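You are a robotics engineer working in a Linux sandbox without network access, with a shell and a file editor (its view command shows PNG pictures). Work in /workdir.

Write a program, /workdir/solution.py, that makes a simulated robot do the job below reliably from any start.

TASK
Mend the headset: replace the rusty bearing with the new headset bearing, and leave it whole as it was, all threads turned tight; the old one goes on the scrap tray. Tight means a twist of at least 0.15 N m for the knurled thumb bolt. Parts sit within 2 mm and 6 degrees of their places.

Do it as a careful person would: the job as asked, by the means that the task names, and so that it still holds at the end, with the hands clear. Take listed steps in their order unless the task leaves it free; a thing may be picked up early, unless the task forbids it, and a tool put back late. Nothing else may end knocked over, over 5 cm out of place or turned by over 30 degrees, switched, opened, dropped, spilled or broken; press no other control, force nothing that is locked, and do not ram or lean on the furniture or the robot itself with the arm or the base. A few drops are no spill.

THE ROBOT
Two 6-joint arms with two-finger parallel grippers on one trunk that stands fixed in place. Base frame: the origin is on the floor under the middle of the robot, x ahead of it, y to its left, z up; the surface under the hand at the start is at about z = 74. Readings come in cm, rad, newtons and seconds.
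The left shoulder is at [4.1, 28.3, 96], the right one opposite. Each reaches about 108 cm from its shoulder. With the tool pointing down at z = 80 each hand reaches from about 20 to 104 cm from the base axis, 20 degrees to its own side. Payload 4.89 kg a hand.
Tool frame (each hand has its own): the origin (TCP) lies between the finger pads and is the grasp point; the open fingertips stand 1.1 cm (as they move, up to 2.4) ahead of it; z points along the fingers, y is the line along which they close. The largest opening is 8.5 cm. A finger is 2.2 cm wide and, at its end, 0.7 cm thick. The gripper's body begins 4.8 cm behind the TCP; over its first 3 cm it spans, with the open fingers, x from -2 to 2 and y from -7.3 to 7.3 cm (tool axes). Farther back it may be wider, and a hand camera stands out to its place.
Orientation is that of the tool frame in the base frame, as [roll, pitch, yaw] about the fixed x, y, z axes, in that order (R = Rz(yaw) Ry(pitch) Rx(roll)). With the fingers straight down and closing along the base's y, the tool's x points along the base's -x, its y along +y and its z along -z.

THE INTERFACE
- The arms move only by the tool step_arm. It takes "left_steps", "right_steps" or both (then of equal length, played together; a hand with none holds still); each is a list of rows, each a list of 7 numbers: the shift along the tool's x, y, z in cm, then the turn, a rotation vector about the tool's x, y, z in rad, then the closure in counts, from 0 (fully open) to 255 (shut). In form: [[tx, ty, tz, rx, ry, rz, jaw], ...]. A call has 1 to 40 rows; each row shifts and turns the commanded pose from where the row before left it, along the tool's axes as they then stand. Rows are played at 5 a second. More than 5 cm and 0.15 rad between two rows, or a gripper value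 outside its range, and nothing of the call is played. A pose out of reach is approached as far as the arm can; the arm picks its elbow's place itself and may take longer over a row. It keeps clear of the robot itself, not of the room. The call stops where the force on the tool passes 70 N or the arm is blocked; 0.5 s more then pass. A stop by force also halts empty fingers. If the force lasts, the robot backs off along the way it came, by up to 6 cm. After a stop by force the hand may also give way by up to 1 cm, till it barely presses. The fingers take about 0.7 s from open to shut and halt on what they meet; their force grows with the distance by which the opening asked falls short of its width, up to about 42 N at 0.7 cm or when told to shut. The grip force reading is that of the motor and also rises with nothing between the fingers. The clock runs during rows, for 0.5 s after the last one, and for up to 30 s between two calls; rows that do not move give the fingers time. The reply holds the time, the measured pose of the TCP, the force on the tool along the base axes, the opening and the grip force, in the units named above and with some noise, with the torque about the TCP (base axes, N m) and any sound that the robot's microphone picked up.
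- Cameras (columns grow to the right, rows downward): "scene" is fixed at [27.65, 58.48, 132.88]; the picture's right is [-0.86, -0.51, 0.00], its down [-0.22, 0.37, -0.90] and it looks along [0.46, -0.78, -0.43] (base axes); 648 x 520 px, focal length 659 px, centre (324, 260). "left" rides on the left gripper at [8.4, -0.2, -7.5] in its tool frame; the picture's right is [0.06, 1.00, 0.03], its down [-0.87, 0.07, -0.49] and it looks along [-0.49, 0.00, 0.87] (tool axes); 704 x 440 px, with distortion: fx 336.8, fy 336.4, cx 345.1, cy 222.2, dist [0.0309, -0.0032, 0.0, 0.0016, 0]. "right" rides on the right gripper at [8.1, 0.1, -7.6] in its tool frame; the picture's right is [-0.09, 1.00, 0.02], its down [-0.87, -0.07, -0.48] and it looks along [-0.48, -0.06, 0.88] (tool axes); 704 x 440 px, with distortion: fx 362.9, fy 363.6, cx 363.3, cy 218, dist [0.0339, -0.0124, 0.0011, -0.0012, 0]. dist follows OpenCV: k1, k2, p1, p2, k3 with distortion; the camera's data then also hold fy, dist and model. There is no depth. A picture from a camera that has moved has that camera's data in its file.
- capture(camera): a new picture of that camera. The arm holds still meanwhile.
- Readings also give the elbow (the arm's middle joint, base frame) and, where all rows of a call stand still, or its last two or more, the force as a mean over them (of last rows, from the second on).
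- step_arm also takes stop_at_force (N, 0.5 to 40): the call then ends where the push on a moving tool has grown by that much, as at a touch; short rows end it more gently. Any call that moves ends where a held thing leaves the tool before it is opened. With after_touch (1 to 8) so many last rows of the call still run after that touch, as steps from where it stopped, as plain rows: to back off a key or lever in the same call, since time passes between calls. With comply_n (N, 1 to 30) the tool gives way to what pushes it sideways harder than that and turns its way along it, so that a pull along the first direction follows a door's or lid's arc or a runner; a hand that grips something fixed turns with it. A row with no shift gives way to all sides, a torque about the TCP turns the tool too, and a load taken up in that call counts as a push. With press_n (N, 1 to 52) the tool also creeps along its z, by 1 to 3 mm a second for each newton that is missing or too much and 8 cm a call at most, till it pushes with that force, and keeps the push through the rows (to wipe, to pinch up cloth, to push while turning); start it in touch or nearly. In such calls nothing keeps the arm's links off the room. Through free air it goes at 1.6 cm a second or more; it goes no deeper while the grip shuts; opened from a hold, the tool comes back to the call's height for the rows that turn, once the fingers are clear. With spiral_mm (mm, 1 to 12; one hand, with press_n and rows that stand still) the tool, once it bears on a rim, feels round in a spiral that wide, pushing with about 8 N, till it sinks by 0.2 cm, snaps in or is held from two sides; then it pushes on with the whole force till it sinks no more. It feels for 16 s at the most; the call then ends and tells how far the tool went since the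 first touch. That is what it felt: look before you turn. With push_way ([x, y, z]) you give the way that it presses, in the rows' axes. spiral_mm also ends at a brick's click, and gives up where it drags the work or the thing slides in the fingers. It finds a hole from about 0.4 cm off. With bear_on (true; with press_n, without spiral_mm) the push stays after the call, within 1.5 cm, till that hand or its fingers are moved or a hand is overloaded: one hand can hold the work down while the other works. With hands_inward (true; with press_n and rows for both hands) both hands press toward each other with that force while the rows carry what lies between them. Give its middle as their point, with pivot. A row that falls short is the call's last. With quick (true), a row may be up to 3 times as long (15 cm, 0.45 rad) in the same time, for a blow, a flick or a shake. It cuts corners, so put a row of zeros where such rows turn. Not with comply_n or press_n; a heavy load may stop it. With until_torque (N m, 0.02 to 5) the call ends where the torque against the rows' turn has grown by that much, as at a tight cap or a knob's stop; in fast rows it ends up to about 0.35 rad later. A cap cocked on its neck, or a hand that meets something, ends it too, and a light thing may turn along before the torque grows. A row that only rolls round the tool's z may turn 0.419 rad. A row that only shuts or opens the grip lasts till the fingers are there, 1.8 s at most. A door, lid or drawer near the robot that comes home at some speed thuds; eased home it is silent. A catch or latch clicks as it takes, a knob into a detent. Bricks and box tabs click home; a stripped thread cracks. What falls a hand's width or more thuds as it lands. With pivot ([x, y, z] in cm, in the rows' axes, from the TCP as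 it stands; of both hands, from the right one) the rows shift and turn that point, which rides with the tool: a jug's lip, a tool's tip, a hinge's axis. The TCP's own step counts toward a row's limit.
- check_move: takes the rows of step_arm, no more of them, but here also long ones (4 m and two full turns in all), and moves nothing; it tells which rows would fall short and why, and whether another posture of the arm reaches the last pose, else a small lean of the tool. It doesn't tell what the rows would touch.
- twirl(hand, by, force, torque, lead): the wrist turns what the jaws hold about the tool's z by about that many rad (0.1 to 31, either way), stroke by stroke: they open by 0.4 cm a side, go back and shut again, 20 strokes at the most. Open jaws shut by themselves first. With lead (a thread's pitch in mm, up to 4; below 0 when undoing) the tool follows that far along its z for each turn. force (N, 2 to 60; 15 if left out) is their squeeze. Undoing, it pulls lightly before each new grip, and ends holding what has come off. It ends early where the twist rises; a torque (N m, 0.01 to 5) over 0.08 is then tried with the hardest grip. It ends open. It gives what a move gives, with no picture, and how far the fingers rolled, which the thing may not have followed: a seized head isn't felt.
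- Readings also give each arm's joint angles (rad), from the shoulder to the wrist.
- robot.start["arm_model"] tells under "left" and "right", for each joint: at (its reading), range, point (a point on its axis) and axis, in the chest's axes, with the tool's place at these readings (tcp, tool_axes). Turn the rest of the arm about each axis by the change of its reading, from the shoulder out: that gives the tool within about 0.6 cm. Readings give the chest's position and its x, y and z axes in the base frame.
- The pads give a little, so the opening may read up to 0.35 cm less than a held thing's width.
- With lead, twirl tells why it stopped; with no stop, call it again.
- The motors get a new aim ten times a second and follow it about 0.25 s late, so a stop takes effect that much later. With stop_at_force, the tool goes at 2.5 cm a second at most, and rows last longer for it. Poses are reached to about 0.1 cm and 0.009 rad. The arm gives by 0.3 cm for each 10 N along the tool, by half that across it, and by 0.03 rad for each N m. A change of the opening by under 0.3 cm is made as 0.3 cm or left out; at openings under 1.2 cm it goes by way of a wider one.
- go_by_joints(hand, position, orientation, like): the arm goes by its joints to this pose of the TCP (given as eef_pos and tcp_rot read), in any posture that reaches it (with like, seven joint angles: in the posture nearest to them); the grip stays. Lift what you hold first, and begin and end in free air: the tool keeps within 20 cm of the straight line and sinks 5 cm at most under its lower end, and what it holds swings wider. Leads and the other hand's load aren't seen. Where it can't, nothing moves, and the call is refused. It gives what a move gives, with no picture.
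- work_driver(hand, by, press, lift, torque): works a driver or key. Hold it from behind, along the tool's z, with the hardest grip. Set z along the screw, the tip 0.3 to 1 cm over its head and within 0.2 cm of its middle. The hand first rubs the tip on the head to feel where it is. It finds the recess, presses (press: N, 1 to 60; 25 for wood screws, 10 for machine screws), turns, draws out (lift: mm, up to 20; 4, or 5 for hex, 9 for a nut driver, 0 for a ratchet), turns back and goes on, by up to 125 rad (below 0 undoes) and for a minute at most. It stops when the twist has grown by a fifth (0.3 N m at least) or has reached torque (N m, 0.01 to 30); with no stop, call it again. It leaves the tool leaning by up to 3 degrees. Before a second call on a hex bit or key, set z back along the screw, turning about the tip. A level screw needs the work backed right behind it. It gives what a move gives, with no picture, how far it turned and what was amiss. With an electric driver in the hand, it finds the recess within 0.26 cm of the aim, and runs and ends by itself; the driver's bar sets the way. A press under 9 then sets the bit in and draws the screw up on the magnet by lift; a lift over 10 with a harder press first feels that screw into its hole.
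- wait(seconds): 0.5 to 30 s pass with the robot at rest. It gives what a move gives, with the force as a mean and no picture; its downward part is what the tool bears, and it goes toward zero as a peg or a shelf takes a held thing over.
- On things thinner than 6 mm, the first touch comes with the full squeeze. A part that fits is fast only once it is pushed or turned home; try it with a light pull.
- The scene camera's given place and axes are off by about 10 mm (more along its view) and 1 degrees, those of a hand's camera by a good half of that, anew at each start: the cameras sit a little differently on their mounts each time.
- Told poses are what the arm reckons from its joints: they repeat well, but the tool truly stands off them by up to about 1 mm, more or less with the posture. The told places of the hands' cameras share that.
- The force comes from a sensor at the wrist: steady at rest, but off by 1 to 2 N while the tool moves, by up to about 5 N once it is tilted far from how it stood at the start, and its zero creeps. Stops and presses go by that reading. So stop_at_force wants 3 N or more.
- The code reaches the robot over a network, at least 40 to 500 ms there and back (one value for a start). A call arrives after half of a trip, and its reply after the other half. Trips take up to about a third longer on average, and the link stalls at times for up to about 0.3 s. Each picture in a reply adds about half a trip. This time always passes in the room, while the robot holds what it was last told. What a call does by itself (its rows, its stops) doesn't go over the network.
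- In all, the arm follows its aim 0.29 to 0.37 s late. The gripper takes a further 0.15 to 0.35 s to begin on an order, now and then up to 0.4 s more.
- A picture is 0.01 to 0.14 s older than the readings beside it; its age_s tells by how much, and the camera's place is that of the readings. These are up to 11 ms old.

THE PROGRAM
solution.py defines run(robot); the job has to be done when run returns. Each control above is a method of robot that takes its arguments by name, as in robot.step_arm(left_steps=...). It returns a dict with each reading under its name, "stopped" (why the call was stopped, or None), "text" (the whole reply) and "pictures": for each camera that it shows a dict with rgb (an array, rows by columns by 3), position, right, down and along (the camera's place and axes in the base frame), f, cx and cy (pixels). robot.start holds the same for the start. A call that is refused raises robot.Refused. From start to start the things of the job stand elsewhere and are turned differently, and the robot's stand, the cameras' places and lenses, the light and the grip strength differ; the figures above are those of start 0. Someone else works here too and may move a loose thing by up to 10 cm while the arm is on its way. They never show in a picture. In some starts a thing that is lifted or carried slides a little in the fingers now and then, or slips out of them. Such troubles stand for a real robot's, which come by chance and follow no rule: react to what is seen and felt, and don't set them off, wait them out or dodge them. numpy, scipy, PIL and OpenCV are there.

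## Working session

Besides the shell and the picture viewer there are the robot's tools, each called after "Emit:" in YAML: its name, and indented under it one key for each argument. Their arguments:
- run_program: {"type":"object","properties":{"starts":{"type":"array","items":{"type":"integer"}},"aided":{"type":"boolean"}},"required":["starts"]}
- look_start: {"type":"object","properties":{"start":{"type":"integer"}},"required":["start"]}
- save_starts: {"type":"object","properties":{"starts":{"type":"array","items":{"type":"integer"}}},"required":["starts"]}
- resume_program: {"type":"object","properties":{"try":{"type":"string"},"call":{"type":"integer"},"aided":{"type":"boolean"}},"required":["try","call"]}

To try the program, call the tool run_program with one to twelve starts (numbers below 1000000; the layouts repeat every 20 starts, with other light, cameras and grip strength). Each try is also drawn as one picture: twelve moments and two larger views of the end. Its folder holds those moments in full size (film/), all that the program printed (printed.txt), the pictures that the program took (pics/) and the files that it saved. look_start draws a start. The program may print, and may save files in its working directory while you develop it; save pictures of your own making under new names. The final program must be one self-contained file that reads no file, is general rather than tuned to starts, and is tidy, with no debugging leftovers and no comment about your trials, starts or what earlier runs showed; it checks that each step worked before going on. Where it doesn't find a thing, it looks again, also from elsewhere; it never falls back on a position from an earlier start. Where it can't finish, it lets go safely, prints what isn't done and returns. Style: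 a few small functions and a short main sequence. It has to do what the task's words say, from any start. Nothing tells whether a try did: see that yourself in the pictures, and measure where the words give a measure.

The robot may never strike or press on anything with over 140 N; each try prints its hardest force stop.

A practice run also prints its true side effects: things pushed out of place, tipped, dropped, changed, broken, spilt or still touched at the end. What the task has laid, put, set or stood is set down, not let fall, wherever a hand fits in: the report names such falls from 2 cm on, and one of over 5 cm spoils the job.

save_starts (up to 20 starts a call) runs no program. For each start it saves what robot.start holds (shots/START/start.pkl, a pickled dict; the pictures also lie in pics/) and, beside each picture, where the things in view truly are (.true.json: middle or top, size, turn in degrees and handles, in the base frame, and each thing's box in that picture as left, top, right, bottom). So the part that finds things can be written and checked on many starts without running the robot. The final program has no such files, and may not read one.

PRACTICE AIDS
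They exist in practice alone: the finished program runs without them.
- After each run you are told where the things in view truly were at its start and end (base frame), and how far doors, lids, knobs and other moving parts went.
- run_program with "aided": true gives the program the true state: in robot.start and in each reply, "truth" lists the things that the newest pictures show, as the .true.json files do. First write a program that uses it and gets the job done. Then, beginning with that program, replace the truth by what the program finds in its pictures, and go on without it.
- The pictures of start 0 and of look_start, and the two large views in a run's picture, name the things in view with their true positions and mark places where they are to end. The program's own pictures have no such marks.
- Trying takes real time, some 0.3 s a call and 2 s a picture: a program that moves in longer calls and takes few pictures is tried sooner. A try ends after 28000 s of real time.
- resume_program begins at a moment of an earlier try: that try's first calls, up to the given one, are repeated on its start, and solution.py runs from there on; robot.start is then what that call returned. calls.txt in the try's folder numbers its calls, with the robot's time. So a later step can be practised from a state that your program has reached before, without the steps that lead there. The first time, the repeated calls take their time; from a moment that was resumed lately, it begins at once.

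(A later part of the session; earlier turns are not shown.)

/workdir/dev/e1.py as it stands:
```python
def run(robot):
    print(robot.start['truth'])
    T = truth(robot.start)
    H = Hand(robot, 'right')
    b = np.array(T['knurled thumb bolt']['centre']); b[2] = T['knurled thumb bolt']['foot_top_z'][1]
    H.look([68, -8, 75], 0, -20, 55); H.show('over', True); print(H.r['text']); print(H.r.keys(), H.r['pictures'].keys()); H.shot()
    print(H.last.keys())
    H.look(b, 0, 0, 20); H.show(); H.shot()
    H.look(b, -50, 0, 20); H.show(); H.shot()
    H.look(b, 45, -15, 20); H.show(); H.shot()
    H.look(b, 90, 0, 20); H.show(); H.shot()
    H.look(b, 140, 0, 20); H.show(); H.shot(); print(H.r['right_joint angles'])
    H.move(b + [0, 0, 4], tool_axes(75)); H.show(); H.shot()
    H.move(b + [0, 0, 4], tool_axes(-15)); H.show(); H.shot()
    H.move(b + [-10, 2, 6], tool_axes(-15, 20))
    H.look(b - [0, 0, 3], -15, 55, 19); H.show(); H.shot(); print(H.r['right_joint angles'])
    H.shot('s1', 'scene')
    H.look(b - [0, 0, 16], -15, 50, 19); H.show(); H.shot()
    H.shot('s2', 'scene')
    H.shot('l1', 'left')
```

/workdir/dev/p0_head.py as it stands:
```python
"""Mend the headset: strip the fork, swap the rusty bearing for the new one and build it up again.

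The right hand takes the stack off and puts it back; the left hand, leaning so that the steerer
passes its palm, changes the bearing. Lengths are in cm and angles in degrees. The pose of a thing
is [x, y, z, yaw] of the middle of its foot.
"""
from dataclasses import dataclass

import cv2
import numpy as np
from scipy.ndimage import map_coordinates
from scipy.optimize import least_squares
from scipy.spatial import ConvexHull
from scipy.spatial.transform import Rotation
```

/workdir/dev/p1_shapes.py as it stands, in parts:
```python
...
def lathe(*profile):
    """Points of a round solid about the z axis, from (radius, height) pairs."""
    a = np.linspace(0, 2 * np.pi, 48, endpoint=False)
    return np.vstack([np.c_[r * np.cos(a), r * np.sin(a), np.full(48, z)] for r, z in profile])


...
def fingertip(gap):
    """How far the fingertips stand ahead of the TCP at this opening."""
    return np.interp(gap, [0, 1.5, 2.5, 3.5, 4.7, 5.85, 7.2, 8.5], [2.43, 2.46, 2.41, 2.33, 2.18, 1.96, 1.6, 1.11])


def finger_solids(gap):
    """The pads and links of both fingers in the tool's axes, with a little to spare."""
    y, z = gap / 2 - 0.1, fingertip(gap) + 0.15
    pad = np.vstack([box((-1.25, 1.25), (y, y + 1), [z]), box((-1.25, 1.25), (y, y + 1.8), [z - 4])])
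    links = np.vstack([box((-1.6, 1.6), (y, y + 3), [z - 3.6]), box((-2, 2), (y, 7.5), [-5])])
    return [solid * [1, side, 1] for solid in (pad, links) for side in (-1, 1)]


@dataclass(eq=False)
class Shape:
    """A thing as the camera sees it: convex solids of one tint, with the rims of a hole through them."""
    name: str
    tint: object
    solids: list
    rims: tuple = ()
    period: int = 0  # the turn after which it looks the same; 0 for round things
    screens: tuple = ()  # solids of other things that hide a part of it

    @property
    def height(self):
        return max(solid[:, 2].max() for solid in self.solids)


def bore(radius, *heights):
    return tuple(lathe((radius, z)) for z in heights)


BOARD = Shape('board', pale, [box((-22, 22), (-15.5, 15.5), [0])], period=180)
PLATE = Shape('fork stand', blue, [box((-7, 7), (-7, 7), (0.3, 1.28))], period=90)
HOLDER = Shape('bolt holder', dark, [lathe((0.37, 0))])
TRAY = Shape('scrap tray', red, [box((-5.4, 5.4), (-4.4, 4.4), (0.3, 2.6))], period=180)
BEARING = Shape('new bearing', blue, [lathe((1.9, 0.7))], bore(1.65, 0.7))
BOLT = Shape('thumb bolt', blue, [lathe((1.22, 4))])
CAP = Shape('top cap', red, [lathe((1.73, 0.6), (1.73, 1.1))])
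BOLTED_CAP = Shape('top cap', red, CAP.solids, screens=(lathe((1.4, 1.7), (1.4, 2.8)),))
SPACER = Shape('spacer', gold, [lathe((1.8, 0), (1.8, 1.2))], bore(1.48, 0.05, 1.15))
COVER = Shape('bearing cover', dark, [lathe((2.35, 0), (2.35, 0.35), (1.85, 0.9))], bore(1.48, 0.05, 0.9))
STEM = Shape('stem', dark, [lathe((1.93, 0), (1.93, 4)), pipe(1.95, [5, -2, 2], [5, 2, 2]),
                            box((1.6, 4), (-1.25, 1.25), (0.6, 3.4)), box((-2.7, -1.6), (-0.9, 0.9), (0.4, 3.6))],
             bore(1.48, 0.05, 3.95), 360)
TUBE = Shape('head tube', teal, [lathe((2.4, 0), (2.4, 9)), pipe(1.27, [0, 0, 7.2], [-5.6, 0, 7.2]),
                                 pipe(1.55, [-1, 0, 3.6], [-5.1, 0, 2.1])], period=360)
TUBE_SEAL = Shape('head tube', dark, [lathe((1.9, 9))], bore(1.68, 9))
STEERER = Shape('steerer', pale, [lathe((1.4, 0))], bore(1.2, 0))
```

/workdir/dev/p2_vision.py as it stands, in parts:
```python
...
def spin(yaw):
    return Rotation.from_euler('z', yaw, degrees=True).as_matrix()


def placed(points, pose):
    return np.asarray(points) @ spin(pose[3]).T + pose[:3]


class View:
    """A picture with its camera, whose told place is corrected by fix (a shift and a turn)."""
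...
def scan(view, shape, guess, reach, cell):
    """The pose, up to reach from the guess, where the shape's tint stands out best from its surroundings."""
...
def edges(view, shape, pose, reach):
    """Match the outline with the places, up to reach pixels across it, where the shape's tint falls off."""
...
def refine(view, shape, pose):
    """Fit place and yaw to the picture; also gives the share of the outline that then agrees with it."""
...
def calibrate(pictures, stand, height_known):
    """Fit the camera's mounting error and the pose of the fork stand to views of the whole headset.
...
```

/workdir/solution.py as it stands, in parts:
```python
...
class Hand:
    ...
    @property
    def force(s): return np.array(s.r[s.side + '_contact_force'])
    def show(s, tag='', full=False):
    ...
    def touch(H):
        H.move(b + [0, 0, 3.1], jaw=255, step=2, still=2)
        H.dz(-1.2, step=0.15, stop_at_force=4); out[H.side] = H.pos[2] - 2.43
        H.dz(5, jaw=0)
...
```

View /workdir/tmp/a.jpg

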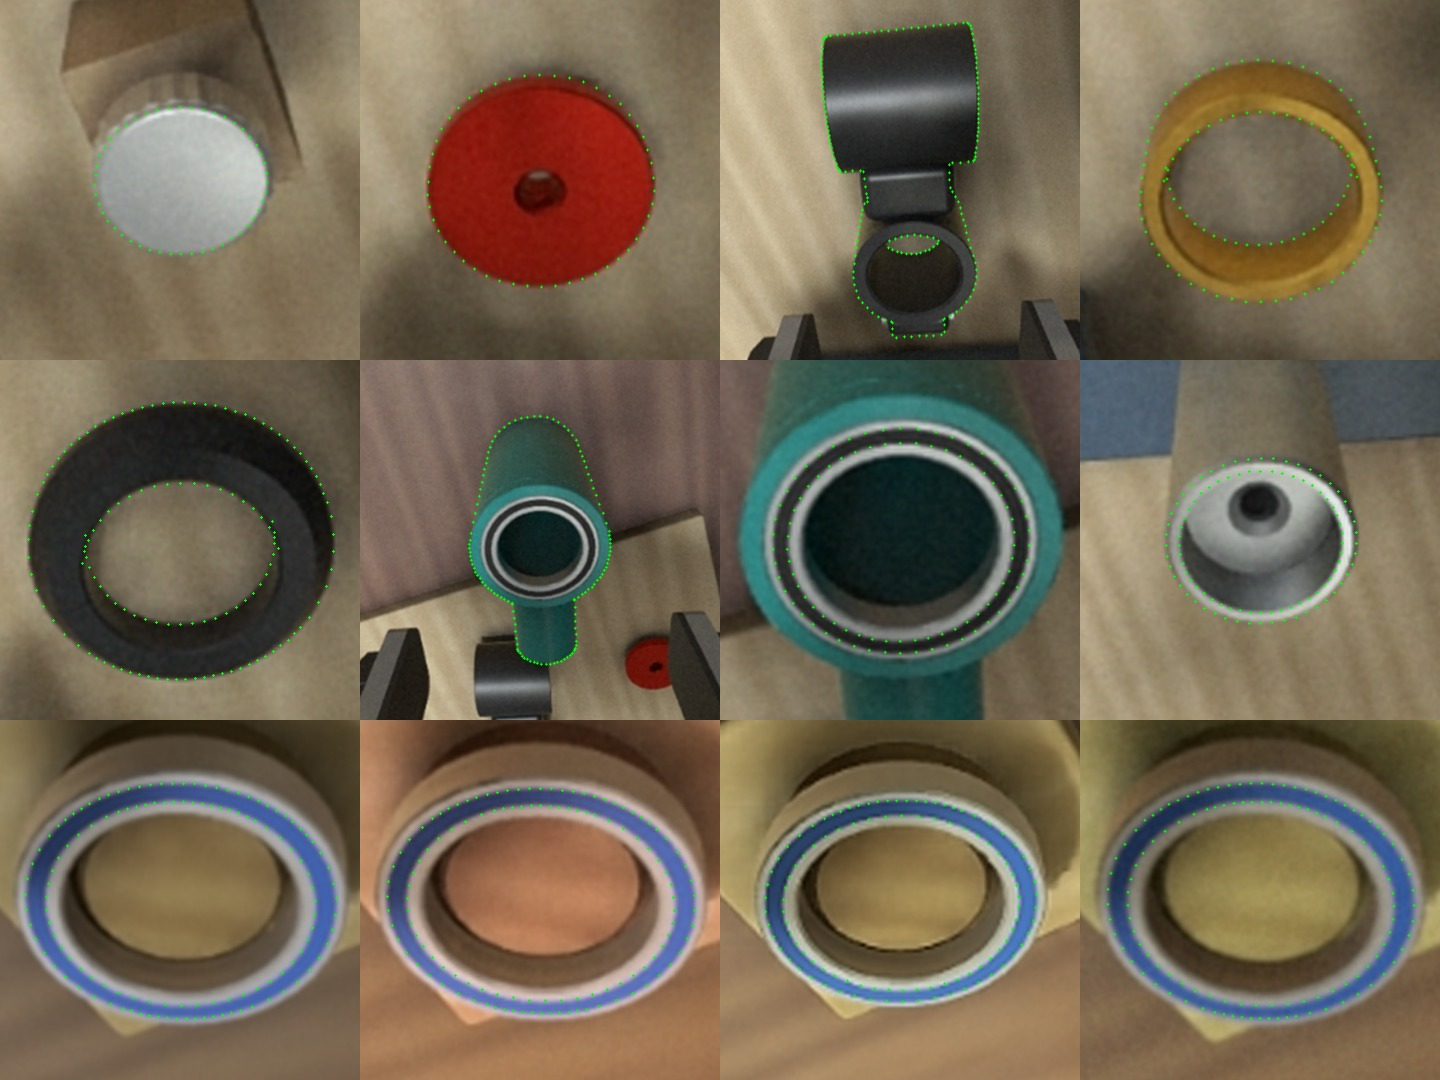

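```bash
cd /workdir; python3 - <<'EOF'
s=open('dev/p1_shapes.py').read()
s=s.replace("""TUBE_SEAL = Shape('head tube', dark, [lathe((1.9, 9))], bore(1.68, 9))
STEERER = Shape('steerer', pale, [lathe((1.4, 0))], bore(1.2, 0))
""","")
s=s.replace("lathe((1.73, 0.6), (1.73, 1.1))","lathe((1.72, 0.63), (1.72, 1.07))").replace("lathe((1.22, 4))","lathe((1.2, 4))")
s=s.replace("BOLT = ","RUSTY = Shape('rusty bearing', dark, [lathe((2.05, 0), (2.05, 0.7))], bore(1.48, 0.05, 0.65))\nBOLT = ")
s=s.rstrip()+'''


@dataclass(eq=False)
class Part:
    shape: Shape
    width: float  # between the fingers
    hold: float  # height of the fingertips over its foot
    seat: float  # height of its foot over the board in the whole headset
    ledges: tuple  # heights over its seat at which it can catch on the way down
    slot: tuple = ()  # where it waits, in the board's axes
    lean: float = 0  # of the hand that holds it


STEERER_TOP, BOLT_TOP, CLEAR = 19.6, 21.95, 22.5  # heights over the board
BOARD_THICKNESS = 1.2
THUMB_BOLT = Part(BOLT, 2.5, 2.7, 18.5, (1.85, 0.2))
STACK = [Part(CAP, 3.47, 0.68, 19.25, (0.35,), (17.5, -1)),
         Part(STEM, 3.89, 1.2, 15.85, (3.75,), (2, -12)),
         Part(SPACER, 3.61, 0.15, 14.65, (4.95,), (-6.5, -12)),
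         Part(COVER, 4.68, 0.09, 13.75, (5.85,), (-14, -11.5)),
         Part(TUBE, 4.79, 8.05, 4.75, (14.85, 6.5, 0.6), (17.5, -10.5))]
OLD_BEARING = Part(RUSTY, 4.08, 0.1, 4.65, (14.95,), lean=38)
NEW_BEARING = Part(BEARING, 4.08, 0.1, 4.65, (14.95,), lean=38)


'''
open('dev/p1_shapes.py','w').write(s)
EOF
cat > dev/p3_hand.py <<'EOF'
# ---------------------------------------------------------------- moving

class Trouble(Exception):
    """A step did not work."""


UP = np.array([0.0, 0.0, 1.0])


def tool_axes(heading, lean=0.0):
    """Fingers down and leaning toward the heading, with the camera behind them."""
    return Rotation.from_euler('ZY', [heading, -lean], degrees=True).as_matrix() @ np.diag([-1.0, 1, -1])


class Hand:
    """One arm: aim and aim_axes are the commanded pose, place and axes the measured one."""

    def __init__(self, robot, side):
        self.robot, self.side = robot, side
        self.jaw, self.fix, self.heading, self.stand = 0.0, np.zeros(6), 0.0, None
        self.note(robot.start)

    def note(self, reply):
        self.reply = reply
        self.aim = self.place = np.array(reply[self.side + '_eef_pos'])
        self.aim_axes = self.axes = Rotation.from_euler('xyz', reply[self.side + '_tcp_rot']).as_matrix()
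        self.gap = reply[self.side + '_finger_gap']

    def move(self, place, axes=None, speed=18.0, rest=0, **stop):
        """Go there in a straight line at speed cm/s; false if something stopped the hand."""
        start, start_axes = self.aim, self.aim_axes
        axes = start_axes if axes is None else axes
        way, turn = place - start, Rotation.from_matrix(start_axes.T @ axes).as_rotvec()
        count = int(max(np.linalg.norm(way) * 5 / speed, np.linalg.norm(turn) / 0.14)) + 1
        rows = [[*Rotation.from_rotvec(-turn * i / count).apply(way @ start_axes) / count, *turn / count, self.jaw]
                for i in range(count)] + [[0] * 6 + [self.jaw]] * rest
        for first in range(0, len(rows), 40):
            self.note(self.robot.step_arm(**{self.side + '_steps': np.array(rows[first:first + 40]).tolist()}, **stop))
            if self.reply['stopped']:
                place = start + way * ((self.place - start) @ way) / max(way @ way, 1e-9)
                break
        if np.linalg.norm(place - self.place) < 0.6 and np.abs(axes - self.axes).max() < 0.04:
            self.aim, self.aim_axes = np.array(place, float), axes
            return not self.reply['stopped']
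        return False

    def to_height(self, z, speed=18.0, **stop):
        return self.move(np.r_[self.aim[:2], z], speed=speed, **stop)

    def feel(self, z):
        """Sink slowly toward z; true if the hand or its load touched something."""
        return not self.to_height(z, 0.7, stop_at_force=4)

    def ease(self, place):
        """Come down on a place in short steps, each making up for what the joints' friction left over."""
        if not self.move(place + 0.45 * UP, speed=2.5, stop_at_force=6):
            return False
        return all(self.move(place + height * UP + np.clip(self.aim - self.place, -0.2, 0.2), stop_at_force=6)
                   for height in (0.3, 0.15, 0))

    def travel(self, place, axes, level):
        """Rise to the level, cross over and come down on the place."""
        level = max(level, place[2])
        if np.linalg.norm(place[:2] - self.aim[:2]) > 2.5:
            rose = self.aim[2] > level - 0.1 or self.to_height(level)
            if not (rose and self.move(np.r_[place[:2], level], axes)):
                return False
        return self.move(place, axes, rest=1)

    def open(self, gap):
        self.jaw = np.interp(gap, [0, 2.52, 3.53, 4.73, 5.85, 8.5], [255, 180, 150, 115, 80, 0])
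        self.move(self.aim, rest=2)

    def shut(self):
        self.open(0)

    def twirl(self, by, **options):
        self.note(self.robot.twirl(hand=self.side, by=by, force=30, lead=float(np.sign(by)), **options))
        return self.reply['stopped'] or ''

    def look(self):
        picture = self.robot.capture(camera=self.side)['pictures'][self.side]
        fingers = [solid @ self.axes.T + self.place for solid in finger_solids(self.gap)]
        return View({**picture, 'fingers': fingers}, self.fix)

    def look_from(self, place, axes):
        self.move(np.array(place, float), axes, rest=2)
        return self.look()

    def withdraw(self):
        self.travel(np.array([42.0, 30 if self.side == 'left' else -48, 112]), tool_axes(0), 112)


EOF
cat > dev/p4_job.py <<'EOF'
# ---------------------------------------------------------------- finding things

def find_stand(hand):
    """A rough pose of the fork stand, looking from several places if need be."""
    for x, y in [(52, -14), (42, -28), (58, 0), (42, -4), (60, -34)]:
        view = hand.look_from([x, y, 116], tool_axes(0))
        stand, share = refine(view, PLATE, scan(view, PLATE, np.array([x + 8, y, 75.2, -90]), 25, 0.3))
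        if share > 0.3:
            return stand
    raise Trouble('the headset was not found')


def survey(hand, stand, wide, headings):
    """Calibrate the hand's camera on the headset and fix the headset's pose, its height by touch."""
    views = [hand.look_from(stand[:3] + [x, y, 39], tool_axes(0, lean)) for x, y, lean in wide]
    views += [hand.look_from(stand[:3] + (BOLT_TOP + 9) * UP, tool_axes(heading)) for heading in headings]
    pictures = [view.picture for view in views]
    top = np.r_[calibrate(pictures, stand, False)[1][:2], stand[2] + BOLT_TOP]
    hand.shut()
    hand.move(top + (fingertip(0) + 2.5) * UP)
    if not hand.feel(top[2]):
        raise Trouble('the thumb bolt was not felt')
    hand.fix, stand, share = calibrate(pictures, np.r_[top[:2], hand.place[2] - fingertip(0) - BOLT_TOP, stand[3]], True)
    hand.to_height(hand.aim[2] + 3)
    hand.open(6)
    if share < 0.5:
        raise Trouble('the pictures of the headset do not agree')
    views = [View(picture, hand.fix) for picture in pictures]
    hand.stand = max((stand + [0, 0, 0, turn] for turn in (0, 90, -90, -180)), key=lambda pose: sum(
        len(edges(view, part.shape, pose + [0, 0, part.seat, 0], 2)[0])
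        for view in views for part in STACK if part.shape.period))
    LOG('survey', hand.fix, hand.stand, share)
    return views


def best_fit(views, shape, guess, reach, cell):
    return max((refine(view, shape, scan(view, shape, guess, reach, cell)) for view in views), key=lambda fit: fit[1])


def locate(hand, shape, guess):
    """The pose of a thing from close by; if it is not at the guess, it is sought from higher up."""
    axes, level = tool_axes(hand.heading), hand.stand[2] + CLEAR + 3
    near = guess
    for aside in ([0, 0], [6, 6], [-6, -6], [-8, 8], None):
        hand.travel(near[:3] + (shape.height + 6.5) * UP, axes, level)
        pose, share = best_fit([hand.look()], shape, near, 2, 0.1)
        LOG('locate', shape.name, pose, share)
        if share > 0.6:
            return pose
        if aside:
            hand.travel(np.r_[guess[:2] + aside, level + 3], axes, level)
            near = best_fit([hand.look()], shape, guess, 14, 0.15)[0]
    raise Trouble(f'the {shape.name} was not found')


# ---------------------------------------------------------------- handling the parts

def seat_of(hand, part):
    return hand.stand + [0, 0, part.seat, 0]


def check_hold(hand, part):
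    if abs(hand.gap - part.width) > 0.3:
        raise Trouble(f'the {part.shape.name} is not in the hand')


def pick(hand, part, pose):
    """Grip the part and lift it clear; gives the place of its foot in the tool's axes."""
    axes = tool_axes(pose[3] + 180 if part.shape.period else hand.heading, part.lean)
    grip = pose[:3] + part.hold * UP - axes @ [1.1 if part.lean else 0, 0, fingertip(part.width)]
    level = grip[2] - pose[2] + hand.stand[2] + CLEAR
    hand.open(part.width + 1.4)
    if not (hand.travel(grip + 1.5 * UP, axes, level) and hand.ease(grip)):
        LOG('blocked', part.shape.name, hand.place - grip)
    hand.shut()
    LOG('grip', part.shape.name, hand.place - grip, hand.gap)
    check_hold(hand, part)
    foot = (pose[:3] - hand.place) @ hand.axes
    hand.look()
    hand.to_height(hand.aim[2] + 1.5, 2.5, stop_at_force=30)
    hand.to_height(level, 8)
    check_hold(hand, part)
    hand.look()
    return foot


def bring(hand, part, foot, target, height, axes=None):
    """Carry the held part until its foot is this high over the target."""
    axes = tool_axes(hand.heading, part.lean) if axes is None else axes
    offset = axes @ foot
    hand.travel(target[:3] + height * UP - offset, axes, hand.stand[2] + CLEAR - offset[2])
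    check_hold(hand, part)
    hand.look()


def let_go(hand, part, spare=1.4):
    hand.open(part.width + spare)
    hand.to_height(hand.aim[2] + 4, 8)


def set_down(hand, part, foot, target):
    bring(hand, part, foot, target, 1.0)
    if not hand.feel(hand.aim[2] - 2.6):
        raise Trouble(f'nothing was felt under the {part.shape.name}')
    pose = np.r_[hand.place + hand.axes @ foot, hand.stand[3]]
    LOG('down', part.shape.name, pose, pose[:3] - target[:3])
    let_go(hand, part, 0.8)
    return np.r_[pose[:2], target[2], pose[3]]


SEARCH = [radius * np.array([np.cos(a), np.sin(a), 0])
          for radius, count in ((0, 1), (0.11, 6), (0.22, 12)) for a in np.arange(count) * 2 * np.pi / count]


def insert(hand, part, foot, target, ledges, slack=0.15):
    """Lower the held part on to its target, feeling around wherever it catches."""
    def height():
        return (hand.place + hand.axes @ foot)[2] - target[2]

    def sink(to, slow):
        z = hand.aim[2] - height() + to
        return not hand.feel(z) if slow else hand.to_height(z, 2.5, stop_at_force=8)

    bring(hand, part, foot, target, ledges[0] + 1.2)
    hand.ease(target[:3] + (ledges[0] + 0.3) * UP - hand.axes @ foot)
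    for ledge in ledges:
        if height() > ledge + 0.6:
            sink(ledge + 0.4, False)
        centre, axes = hand.place, hand.aim_axes
        for shift in SEARCH + [None]:
            sink(max(ledge - 0.6, -0.3), True)
            LOG('insert', part.shape.name, ledge, hand.place + hand.axes @ foot - target[:3], hand.reply[hand.side + '_contact_force'])
            check_hold(hand, part)
            if height() < max(ledge - 0.3, slack):
                break
            if shift is None:
                raise Trouble(f'the {part.shape.name} does not go home')
            if not shift.any():
                continue
            hand.to_height(hand.aim[2] + 0.6, 3)
            if part.shape is TUBE and ledge == ledges[-1]:
                hand.move(hand.aim, Rotation.from_rotvec(np.cross(shift, UP) / 8).as_matrix() @ axes)
            else:
                hand.ease(np.r_[centre[:2], hand.place[2] - 0.4] + shift)
    if height() > 0.6:
        sink(0.4, False)
    for _ in range(3):
        sink(-0.4, True)
        LOG('seated', part.shape.name, hand.place + hand.axes @ foot - target[:3], hand.reply[hand.side + '_contact_force'])
        if height() < slack:
            return
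    raise Trouble(f'the {part.shape.name} is not seated')


# ---------------------------------------------------------------- the steps of the job

def remove_bolt(hand, board):
    """Unscrew the thumb bolt and stand it in its holder; gives its pose there."""
    hole = locate(hand, HOLDER, np.r_[placed([16, 8, 3], board), 0])
    grip = hand.stand[:3] + (BOLT_TOP - BOLT.height + THUMB_BOLT.hold + fingertip(THUMB_BOLT.width)) * UP
    hand.travel(grip + 2.5 * UP, tool_axes(hand.heading), grip[2] + 3)
    hand.open(4)
    hand.ease(grip)
    if not any('come off' in hand.twirl(-25) for _ in range(4)):
        raise Trouble('the thumb bolt does not come off')
    hand.jaw = 255
    foot = (np.r_[hand.stand[:2], hand.place[2] - THUMB_BOLT.hold - fingertip(hand.gap)] - hand.place) @ hand.axes
    hand.to_height(hand.aim[2] + 3.5, 4)
    hand.move(hand.aim, hand.aim_axes @ spin(-np.degrees(hand.reply['right_joint angles'][6])))
    rest = hole - [0, 0, 2.4, 0]
    insert(hand, THUMB_BOLT, foot, rest, (2.7,), 0.8)
    let_go(hand, THUMB_BOLT)
    return rest


def swap_bearing(hand, tray, bearing):
    tray = locate_tray(hand, tray)
    foot = pick(hand, OLD_BEARING, seat_of(hand, OLD_BEARING))
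    set_down(hand, OLD_BEARING, foot, tray + [0, 0, 0.4, 0])
    hand.open(6)
    foot = pick(hand, NEW_BEARING, locate(hand, BEARING, bearing))
    insert(hand, NEW_BEARING, foot, seat_of(hand, NEW_BEARING), NEW_BEARING.ledges)
    let_go(hand, NEW_BEARING)
    hand.look()


def locate_tray(hand, tray):
    hand.travel(hand.stand[:3] + [10, 14, 34], tool_axes(0), 0)
    pose, share = best_fit([hand.look()], TRAY, tray, 15, 0.3)
    LOG('tray', pose, share)
    return pose


def fit_bolt(hand, rest):
    foot = pick(hand, THUMB_BOLT, locate(hand, BOLT, rest))
    insert(hand, THUMB_BOLT, foot, seat_of(hand, THUMB_BOLT), THUMB_BOLT.ledges, 0.4)
    for _ in range(4):
        why = hand.twirl(25, torque=0.3)
        LOG('twirl', hand.place, hand.reply['text'].split('\n')[-4:])
        if why:
            break
    let_go(hand, THUMB_BOLT)
    hand.move(hand.aim, hand.aim_axes @ spin(-np.degrees(hand.reply['right_joint angles'][6])))
    hand.move(hand.stand[:3] + (BOLT_TOP + 4.2) * UP, tool_axes(hand.heading))
    hand.look()
    hand.shut()
    hand.feel(hand.aim[2] - 2.5)
    LOG('top', hand.place[2] - fingertip(0) - BOLT_TOP - hand.stand[2])
    hand.to_height(hand.aim[2] + 3)
    hand.open(8.5)


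def mend(left, right):
    left.withdraw()
    views = survey(right, find_stand(right), [(-4, -4, -12)], (0, 150, 75))
    right.heading = right.stand[3] + 180
    board, share = best_fit(views[:1], BOARD, np.r_[right.stand[:3], -90], 8, 0.5)
    LOG('board', board, share)
    right.withdraw()
    views = survey(left, right.stand, [(6, 14, 0)], (40, -110, -35))
    left.heading = -22
    tray = best_fit(views[:1], TRAY, left.stand + [30, 15, -BOARD_THICKNESS, 0], 25, 0.3)[0]
    bearing = best_fit(views[:1], BEARING, left.stand + [19, 14, 0.8, 0], 15, 0.08)[0]
    left.withdraw()
    bolt = remove_bolt(right, board)
    parked = {}
    for part in STACK:
        foot = pick(right, part, seat_of(right, part))
        parked[part] = set_down(right, part, foot, placed([*part.slot, 0], board))
    right.withdraw()
    swap_bearing(left, tray, bearing)
    left.withdraw()
    for part in reversed(STACK):
        foot = pick(right, part, locate(right, part.shape, parked[part]))
        insert(right, part, foot, seat_of(right, part), part.ledges)
        let_go(right, part)
        right.look_from(right.stand[:3] + 27 * UP, None)
    fit_bolt(right, bolt)
    right.withdraw()


def run(robot):
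    left, right = Hand(robot, 'left'), Hand(robot, 'right')
    try:
        mend(left, right)
        print('done')
    except Trouble as trouble:
        print('Not done:', trouble)
EOF
cat > dev/p9_log.py <<'EOF'


import pickle as _pickle
_events, _lines, _count = [], [], [0]
def LOG(*a):
    np.set_printoptions(precision=2, suppress=True, linewidth=200)
    _lines.append(f'{_count[0]} ' + ' '.join(f'{x:.2f}' if isinstance(x, float) else str(x) for x in a))
class _Logged:
    def __init__(s, robot): s._r = robot; s.start = robot.start; s.Refused = robot.Refused
    def __getattr__(s, name):
        def call(**kw):
            r = getattr(s._r, name)(**kw); _count[0] += 1
            _events.append((_count[0], name, kw, {k: v for k, v in r.items() if k != 'pictures'}, {c: {k: v for k, v in p.items() if k != 'rgb'} for c, p in r.get('pictures', {}).items()}))
            return r
        return call
_run = run
def run(robot):
    try:
        _run(_Logged(robot))
    finally:
        _pickle.dump(_events, open('events.pkl', 'wb')); open('log.txt', 'w').write('\n'.join(_lines) + '\n')
EOF
cat > dev/build.sh <<'EOF'
cd /workdir; cat dev/p0_head.py dev/p1_shapes.py dev/p2_vision.py dev/p3_hand.py dev/p4_job.py > solution.py
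if [ "$1" = final ]; then sed -i '/^ *LOG(/d' solution.py; else cat dev/p9_log.py >> solution.py; fi
python3 -c "import solution"; rm -rf __pycache__; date
EOF
bash dev/build.sh
```

```text
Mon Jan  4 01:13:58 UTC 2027
```

Emit:
run_program:
  starts: [40,41,42,47,50,52,54,58]
  aided: true

```text
start 40: the program ran to its end; ended at 467 s after 181 calls; force stops 0; side effects: rusty bearing was dropped, not set down; picture: runs/007_start40/film.png
truly, at the start (base frame, cm): headset bearing middle [82.9, 2.2, 76.9], turned 86.0 degrees; head tube middle [63.3, -5.4, 85.0], turned -105.0 degrees; bearing cover middle [62.9, -7.0, 89.9], turned -105.0 degrees; headset spacer middle [62.9, -7.0, 91.0], turned -105.0 degrees; handlebar stem middle [62.4, -9.1, 93.6], turned -105.0 degrees; top cap middle [62.9, -7.0, 95.5], turned -105.0 degrees; knurled thumb bolt middle [62.9, -7.0, 95.7], turned -105.0 degrees; scrap tray middle [95.1, 8.4, 75.8], turned -115.0 degrees; fork stand middle [62.9, -7.0, 85.5], turned -105.0 degrees
truly, at the end (base frame, cm): headset bearing middle [82.9, 2.2, 76.9], turned 86.0 degrees; head tube middle [52.0, -24.3, 80.2], turned -105.0 degrees; handlebar stem middle [49.3, -12.5, 77.7], turned -105.0 degrees; top cap middle [61.1, -25.7, 76.3], turned -105.0 degrees; knurled thumb bolt middle [70.0, -24.0, 78.2], turned 77.0 degrees; rusty bearing middle [97.8, 9.9, 76.5], turned 19.0 degrees; scrap tray middle [95.4, 8.3, 75.8], turned -115.0 degrees; fork stand middle [62.9, -7.0, 85.5], turned -105.0 degrees; headset board middle [61.8, -8.0, 76.6], turned -89.0 degrees; yellow cycling jersey middle [64.1, -67.4, 78.0], its own corners (two of the hem, then the upper outer ends) [[66.1, -73.6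, 74.7], [61.8, -68.2, 74.7], [66.0, -57.0, 74.7], [68.2, -65.3, 74.6]], the middle of its top edge [66.4, -66.0, 82.2], 17% lying open
Not done: the rusty bearing is not in the hand

start 41: the program ran to its end; ended at 640 s after 315 calls; force stops 0; side effects: head tube is still touched; picture: runs/007_start41/film.png
truly, at the start (base frame, cm): headset bearing middle [74.0, -9.9, 77.1], turned 89.0 degrees; head tube middle [52.5, -21.7, 85.2], turned -77.0 degrees; bearing cover middle [52.8, -23.3, 90.1], turned -77.0 degrees; headset spacer middle [52.8, -23.3, 91.2], turned -77.0 degrees; handlebar stem middle [53.3, -25.4, 93.8], turned -77.0 degrees; top cap middle [52.8, -23.3, 95.7], turned -77.0 degrees; knurled thumb bolt middle [52.8, -23.3, 95.9], turned -77.0 degrees; scrap tray middle [95.2, -7.1, 76.1], turned -178.0 degrees; fork stand middle [52.8, -23.3, 85.8], turned -77.0 degrees
truly, at the end (base frame, cm): headset bearing middle [52.9, -23.3, 80.9], turned 90.0 degrees; head tube middle [52.5, -21.7, 85.6], turned -77.0 degrees; bearing cover middle [40.3, -10.3, 76.4], turned -77.0 degrees; headset spacer middle [39.4, -17.7, 76.6], turned -77.0 degrees; handlebar stem middle [39.3, -28.3, 78.0], turned -77.0 degrees; top cap middle [48.8, -42.5, 76.5], turned -77.0 degrees; knurled thumb bolt middle [57.9, -41.7, 78.5], turned -76.0 degrees; rusty bearing middle [95.2, -6.9, 75.5], turned -80.0 degrees; scrap tray middle [95.2, -7.1, 76.1], turned -178.0 degrees; fork stand middle [52.8, -23.3, 85.8], turned -77.0 degrees; headset board middle [50.9, -25.0, 76.9], turned -94.0 degrees
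Not done: the head tube does not go home

start 42: the program ran to its end; ended at 758 s after 355 calls; force stops 0; side effects: head tube is still touched; picture: runs/007_start42/film.png
truly, at the start (base frame, cm): headset bearing middle [80.9, 5.5, 76.6], turned 95.0 degrees; head tube middle [64.5, -8.1, 84.7], turned -91.0 degrees; bearing cover middle [64.5, -9.8, 89.7], turned -91.0 degrees; headset spacer middle [64.5, -9.8, 90.7], turned -91.0 degrees; handlebar stem middle [64.5, -12.0, 93.3], turned -91.0 degrees; top cap middle [64.5, -9.8, 95.3], turned -91.0 degrees; knurled thumb bolt middle [64.5, -9.8, 95.4], turned -91.0 degrees; scrap tray middle [96.4, 9.8, 75.6], turned -161.0 degrees; fork stand middle [64.5, -9.8, 85.3], turned -91.0 degrees
truly, at the end (base frame, cm): headset bearing middle [64.5, -9.8, 80.4], turned 95.0 degrees; head tube middle [64.6, -8.1, 91.2], turned -91.0 degrees; bearing cover middle [48.0, 4.1, 75.9], turned -91.0 degrees; headset spacer middle [48.3, -3.4, 76.1], turned -91.0 degrees; handlebar stem middle [49.2, -14.0, 77.5], turned -90.0 degrees; top cap middle [61.9, -26.0, 76.0], turned -91.0 degrees; knurled thumb bolt middle [70.4, -23.7, 78.0], turned 90.0 degrees; rusty bearing middle [96.1, 9.9, 75.0], turned -90.0 degrees; scrap tray middle [96.4, 9.8, 75.6], turned -161.0 degrees; fork stand middle [64.5, -9.7, 85.3], turned -91.0 degrees; headset board middle [60.8, -8.7, 76.4], turned -84.0 degrees; headset leaflet middle [98.2, -33.0, 87.6], turned -70.0 degrees
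Not done: the head tube does not go home

start 47: the program ran to its end; ended at 686 s after 294 calls; force stops 0; side effects: head tube is still touched; picture: runs/007_start47/film.png
truly, at the start (base frame, cm): headset bearing middle [76.4, -1.6, 75.9], turned 90.0 degrees; head tube middle [58.9, -8.6, 84.0], turned -64.0 degrees; bearing cover middle [59.6, -10.1, 88.9], turned -64.0 degrees; headset spacer middle [59.6, -10.1, 89.9], turned -64.0 degrees; handlebar stem middle [60.6, -12.0, 92.5], turned -64.0 degrees; top cap middle [59.6, -10.1, 94.5], turned -64.0 degrees; knurled thumb bolt middle [59.6, -10.1, 94.6], turned -64.0 degrees; scrap tray middle [91.0, 6.7, 74.8], turned -42.0 degrees; fork stand middle [59.6, -10.1, 84.5], turned -64.0 degrees
truly, at the end (base frame, cm): headset bearing middle [59.6, -10.1, 79.7], turned 91.0 degrees; head tube middle [58.8, -8.6, 84.3], turned -64.0 degrees; bearing cover middle [42.9, -1.8, 75.2], turned -64.0 degrees; headset spacer middle [43.8, -9.3, 75.3], turned -64.0 degrees; handlebar stem middle [46.4, -19.6, 76.7], turned -64.0 degrees; top cap middle [59.3, -30.7, 75.3], turned -64.0 degrees; knurled thumb bolt middle [67.7, -27.6, 77.2], turned -62.0 degrees; rusty bearing middle [90.8, 6.5, 74.3], turned -64.0 degrees; scrap tray middle [91.0, 6.7, 74.8], turned -42.0 degrees; fork stand middle [59.6, -10.1, 84.5], turned -64.0 degrees; headset board middle [56.8, -13.3, 75.6], turned -79.0 degrees; headset leaflet middle [93.9, -39.0, 86.8], turned -93.0 degrees
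Not done: the head tube is not seated

start 50: the program ran to its end; ended at 106 s after 45 calls; force stops 0; side effects: none; picture: runs/007_start50/film.png
truly, at the start (base frame, cm): headset bearing middle [87.7, 0.6, 77.0], turned 88.0 degrees; head tube middle [69.6, -9.2, 85.1], turned -74.0 degrees; bearing cover middle [70.0, -10.8, 90.0], turned -74.0 degrees; headset spacer middle [70.0, -10.8, 91.1], turned -74.0 degrees; handlebar stem middle [70.6, -12.8, 93.7], turned -74.0 degrees; top cap middle [70.0, -10.8, 95.6], turned -74.0 degrees; knurled thumb bolt middle [70.0, -10.8, 95.8], turned -74.0 degrees; scrap tray middle [98.4, 9.7, 75.9], turned 92.0 degrees
truly, at the end (base frame, cm): headset bearing middle [87.7, 0.6, 77.0], turned 88.0 degrees; head tube middle [69.6, -9.2, 85.1], turned -74.0 degrees; bearing cover middle [70.0, -10.8, 90.0], turned -74.0 degrees; headset spacer middle [70.0, -10.8, 91.1], turned -74.0 degrees; handlebar stem middle [70.6, -12.9, 93.7], turned -74.0 degrees; top cap middle [70.0, -10.8, 95.6], turned -74.0 degrees; knurled thumb bolt middle [70.0, -10.8, 95.8], turned -74.0 degrees; scrap tray middle [98.4, 9.7, 75.9], turned 92.0 degrees; fork stand middle [70.0, -10.8, 85.6], turned -74.0 degrees; headset board middle [66.7, -12.7, 76.7], turned -89.0 degrees; headset leaflet middle [98.2, -29.5, 87.9], turned -97.0 degrees
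Not done: the thumb bolt does not come off

start 52: the program ran to its end; ended at 594 s after 225 calls; force stops 0; side effects: none; picture: runs/007_start52/film.png
truly, at the start (base frame, cm): headset bearing middle [74.3, 8.4, 76.9], turned 94.0 degrees; head tube middle [55.6, -4.2, 85.0], turned -93.0 degrees; bearing cover middle [55.5, -5.9, 90.0], turned -93.0 degrees; headset spacer middle [55.5, -5.9, 91.0], turned -93.0 degrees; handlebar stem middle [55.4, -8.0, 93.6], turned -93.0 degrees; top cap middle [55.5, -5.9, 95.6], turned -93.0 degrees; knurled thumb bolt middle [55.5, -5.9, 95.7], turned -93.0 degrees; scrap tray middle [77.7, -1.5, 75.9], turned -88.0 degrees; headset leaflet middle [84.4, -30.0, 87.9], turned -84.0 degrees; fork stand middle [55.5, -5.9, 85.6], turned -93.0 degrees
truly, at the end (base frame, cm): headset bearing middle [55.5, -5.8, 80.7], turned 94.0 degrees; head tube middle [48.3, -18.1, 80.3], turned -91.0 degrees; bearing cover middle [42.4, 6.6, 76.2], turned -93.0 degrees; headset spacer middle [42.3, -1.0, 76.4], turned -92.0 degrees; handlebar stem middle [42.7, -11.6, 77.8], turned -92.0 degrees; top cap middle [54.5, -24.3, 76.3], turned -93.0 degrees; knurled thumb bolt middle [63.4, -22.3, 78.3], turned 88.0 degrees; rusty bearing middle [77.4, -1.7, 75.3], turned -94.0 degrees; scrap tray middle [77.7, -1.5, 75.9], turned -88.0 degrees; fork stand middle [55.5, -5.9, 85.6], turned -93.0 degrees; headset board middle [54.6, -6.8, 76.7], turned -87.0 degrees; headset leaflet middle [84.4, -30.0, 87.9], turned -84.0 degrees; yellow cycling jersey middle [65.5, -63.3, 78.1], its own corners (two of the hem, then the upper outer ends) [[68.3, -69.1, 74.7], [63.3, -64.4, 74.7], [65.8, -52.6,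 74.7], [69.2, -60.6, 74.7]], the middle of its top edge [67.5, -61.5, 82.3], 17% lying open
Not done: the head tube is not in the hand

start 54: the program ran to its end; ended at 691 s after 335 calls; force stops 0; side effects: head tube is still touched; picture: runs/007_start54/film.png
truly, at the start (base frame, cm): headset bearing middle [74.4, -12.6, 76.3], turned 85.0 degrees; head tube middle [54.4, -22.6, 84.4], turned -104.0 degrees; bearing cover middle [54.0, -24.2, 89.3], turned -104.0 degrees; headset spacer middle [54.0, -24.2, 90.3], turned -104.0 degrees; handlebar stem middle [53.5, -26.3, 92.9], turned -104.0 degrees; top cap middle [54.0, -24.2, 94.9], turned -104.0 degrees; knurled thumb bolt middle [54.0, -24.2, 95.0], turned -104.0 degrees; scrap tray middle [89.5, -9.0, 75.2], turned 28.0 degrees
truly, at the end (base frame, cm): headset bearing middle [54.0, -24.2, 80.1], turned 84.0 degrees; head tube middle [54.5, -22.7, 85.0], turned -103.0 degrees; bearing cover middle [42.5, -8.3, 75.6], turned -104.0 degrees; headset spacer middle [41.4, -15.7, 75.7], turned -104.0 degrees; handlebar stem middle [40.1, -26.3, 77.1], turned -104.0 degrees; top cap middle [50.5, -40.5, 75.7], turned -104.0 degrees; knurled thumb bolt middle [59.5, -39.9, 77.6], turned 75.0 degrees; rusty bearing middle [89.4, -9.3, 74.7], turned -104.0 degrees; scrap tray middle [89.5, -9.0, 75.2], turned 28.0 degrees; fork stand middle [54.0, -24.2, 84.9], turned -104.0 degrees; headset board middle [52.8, -23.2, 76.0], turned -95.0 degrees; headset leaflet middle [82.6, -54.1, 87.2], turned -94.0 degrees
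Not done: the head tube does not go home

start 58: the program ran to its end; ended at 374 s after 97 calls; force stops 0; side effects: none; picture: runs/007_start58/film.png
truly, at the start (base frame, cm): headset bearing middle [79.2, 7.6, 76.5], turned 85.0 degrees; head tube middle [59.0, -4.3, 84.6], turned -88.0 degrees; bearing cover middle [59.0, -6.0, 89.5], turned -88.0 degrees; headset spacer middle [59.0, -6.0, 90.5], turned -88.0 degrees; handlebar stem middle [59.1, -8.1, 93.1], turned -88.0 degrees; top cap middle [59.0, -6.0, 95.1], turned -88.0 degrees; knurled thumb bolt middle [59.0, -6.0, 95.2], turned -88.0 degrees; scrap tray middle [76.8, 24.6, 75.4], turned -95.0 degrees; fork stand middle [59.0, -6.0, 85.1], turned -88.0 degrees
truly, at the end (base frame, cm): headset bearing middle [79.2, 7.6, 76.5], turned 85.0 degrees; head tube middle [59.0, -4.3, 84.6], turned -88.0 degrees; bearing cover middle [59.0, -6.0, 89.5], turned -88.0 degrees; headset spacer middle [59.0, -6.0, 90.6], turned -88.0 degrees; handlebar stem middle [41.6, -7.9, 77.3], turned -105.0 degrees; top cap middle [54.8, -22.2, 75.9], turned -88.0 degrees; knurled thumb bolt middle [63.9, -20.7, 77.8], turned -123.0 degrees; scrap tray middle [76.8, 24.6, 75.4], turned -95.0 degrees; fork stand middle [59.0, -6.0, 85.1], turned -88.0 degrees; headset board middle [55.8, -4.7, 76.2], turned -90.0 degrees
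Not done: the stem is not in the hand
```

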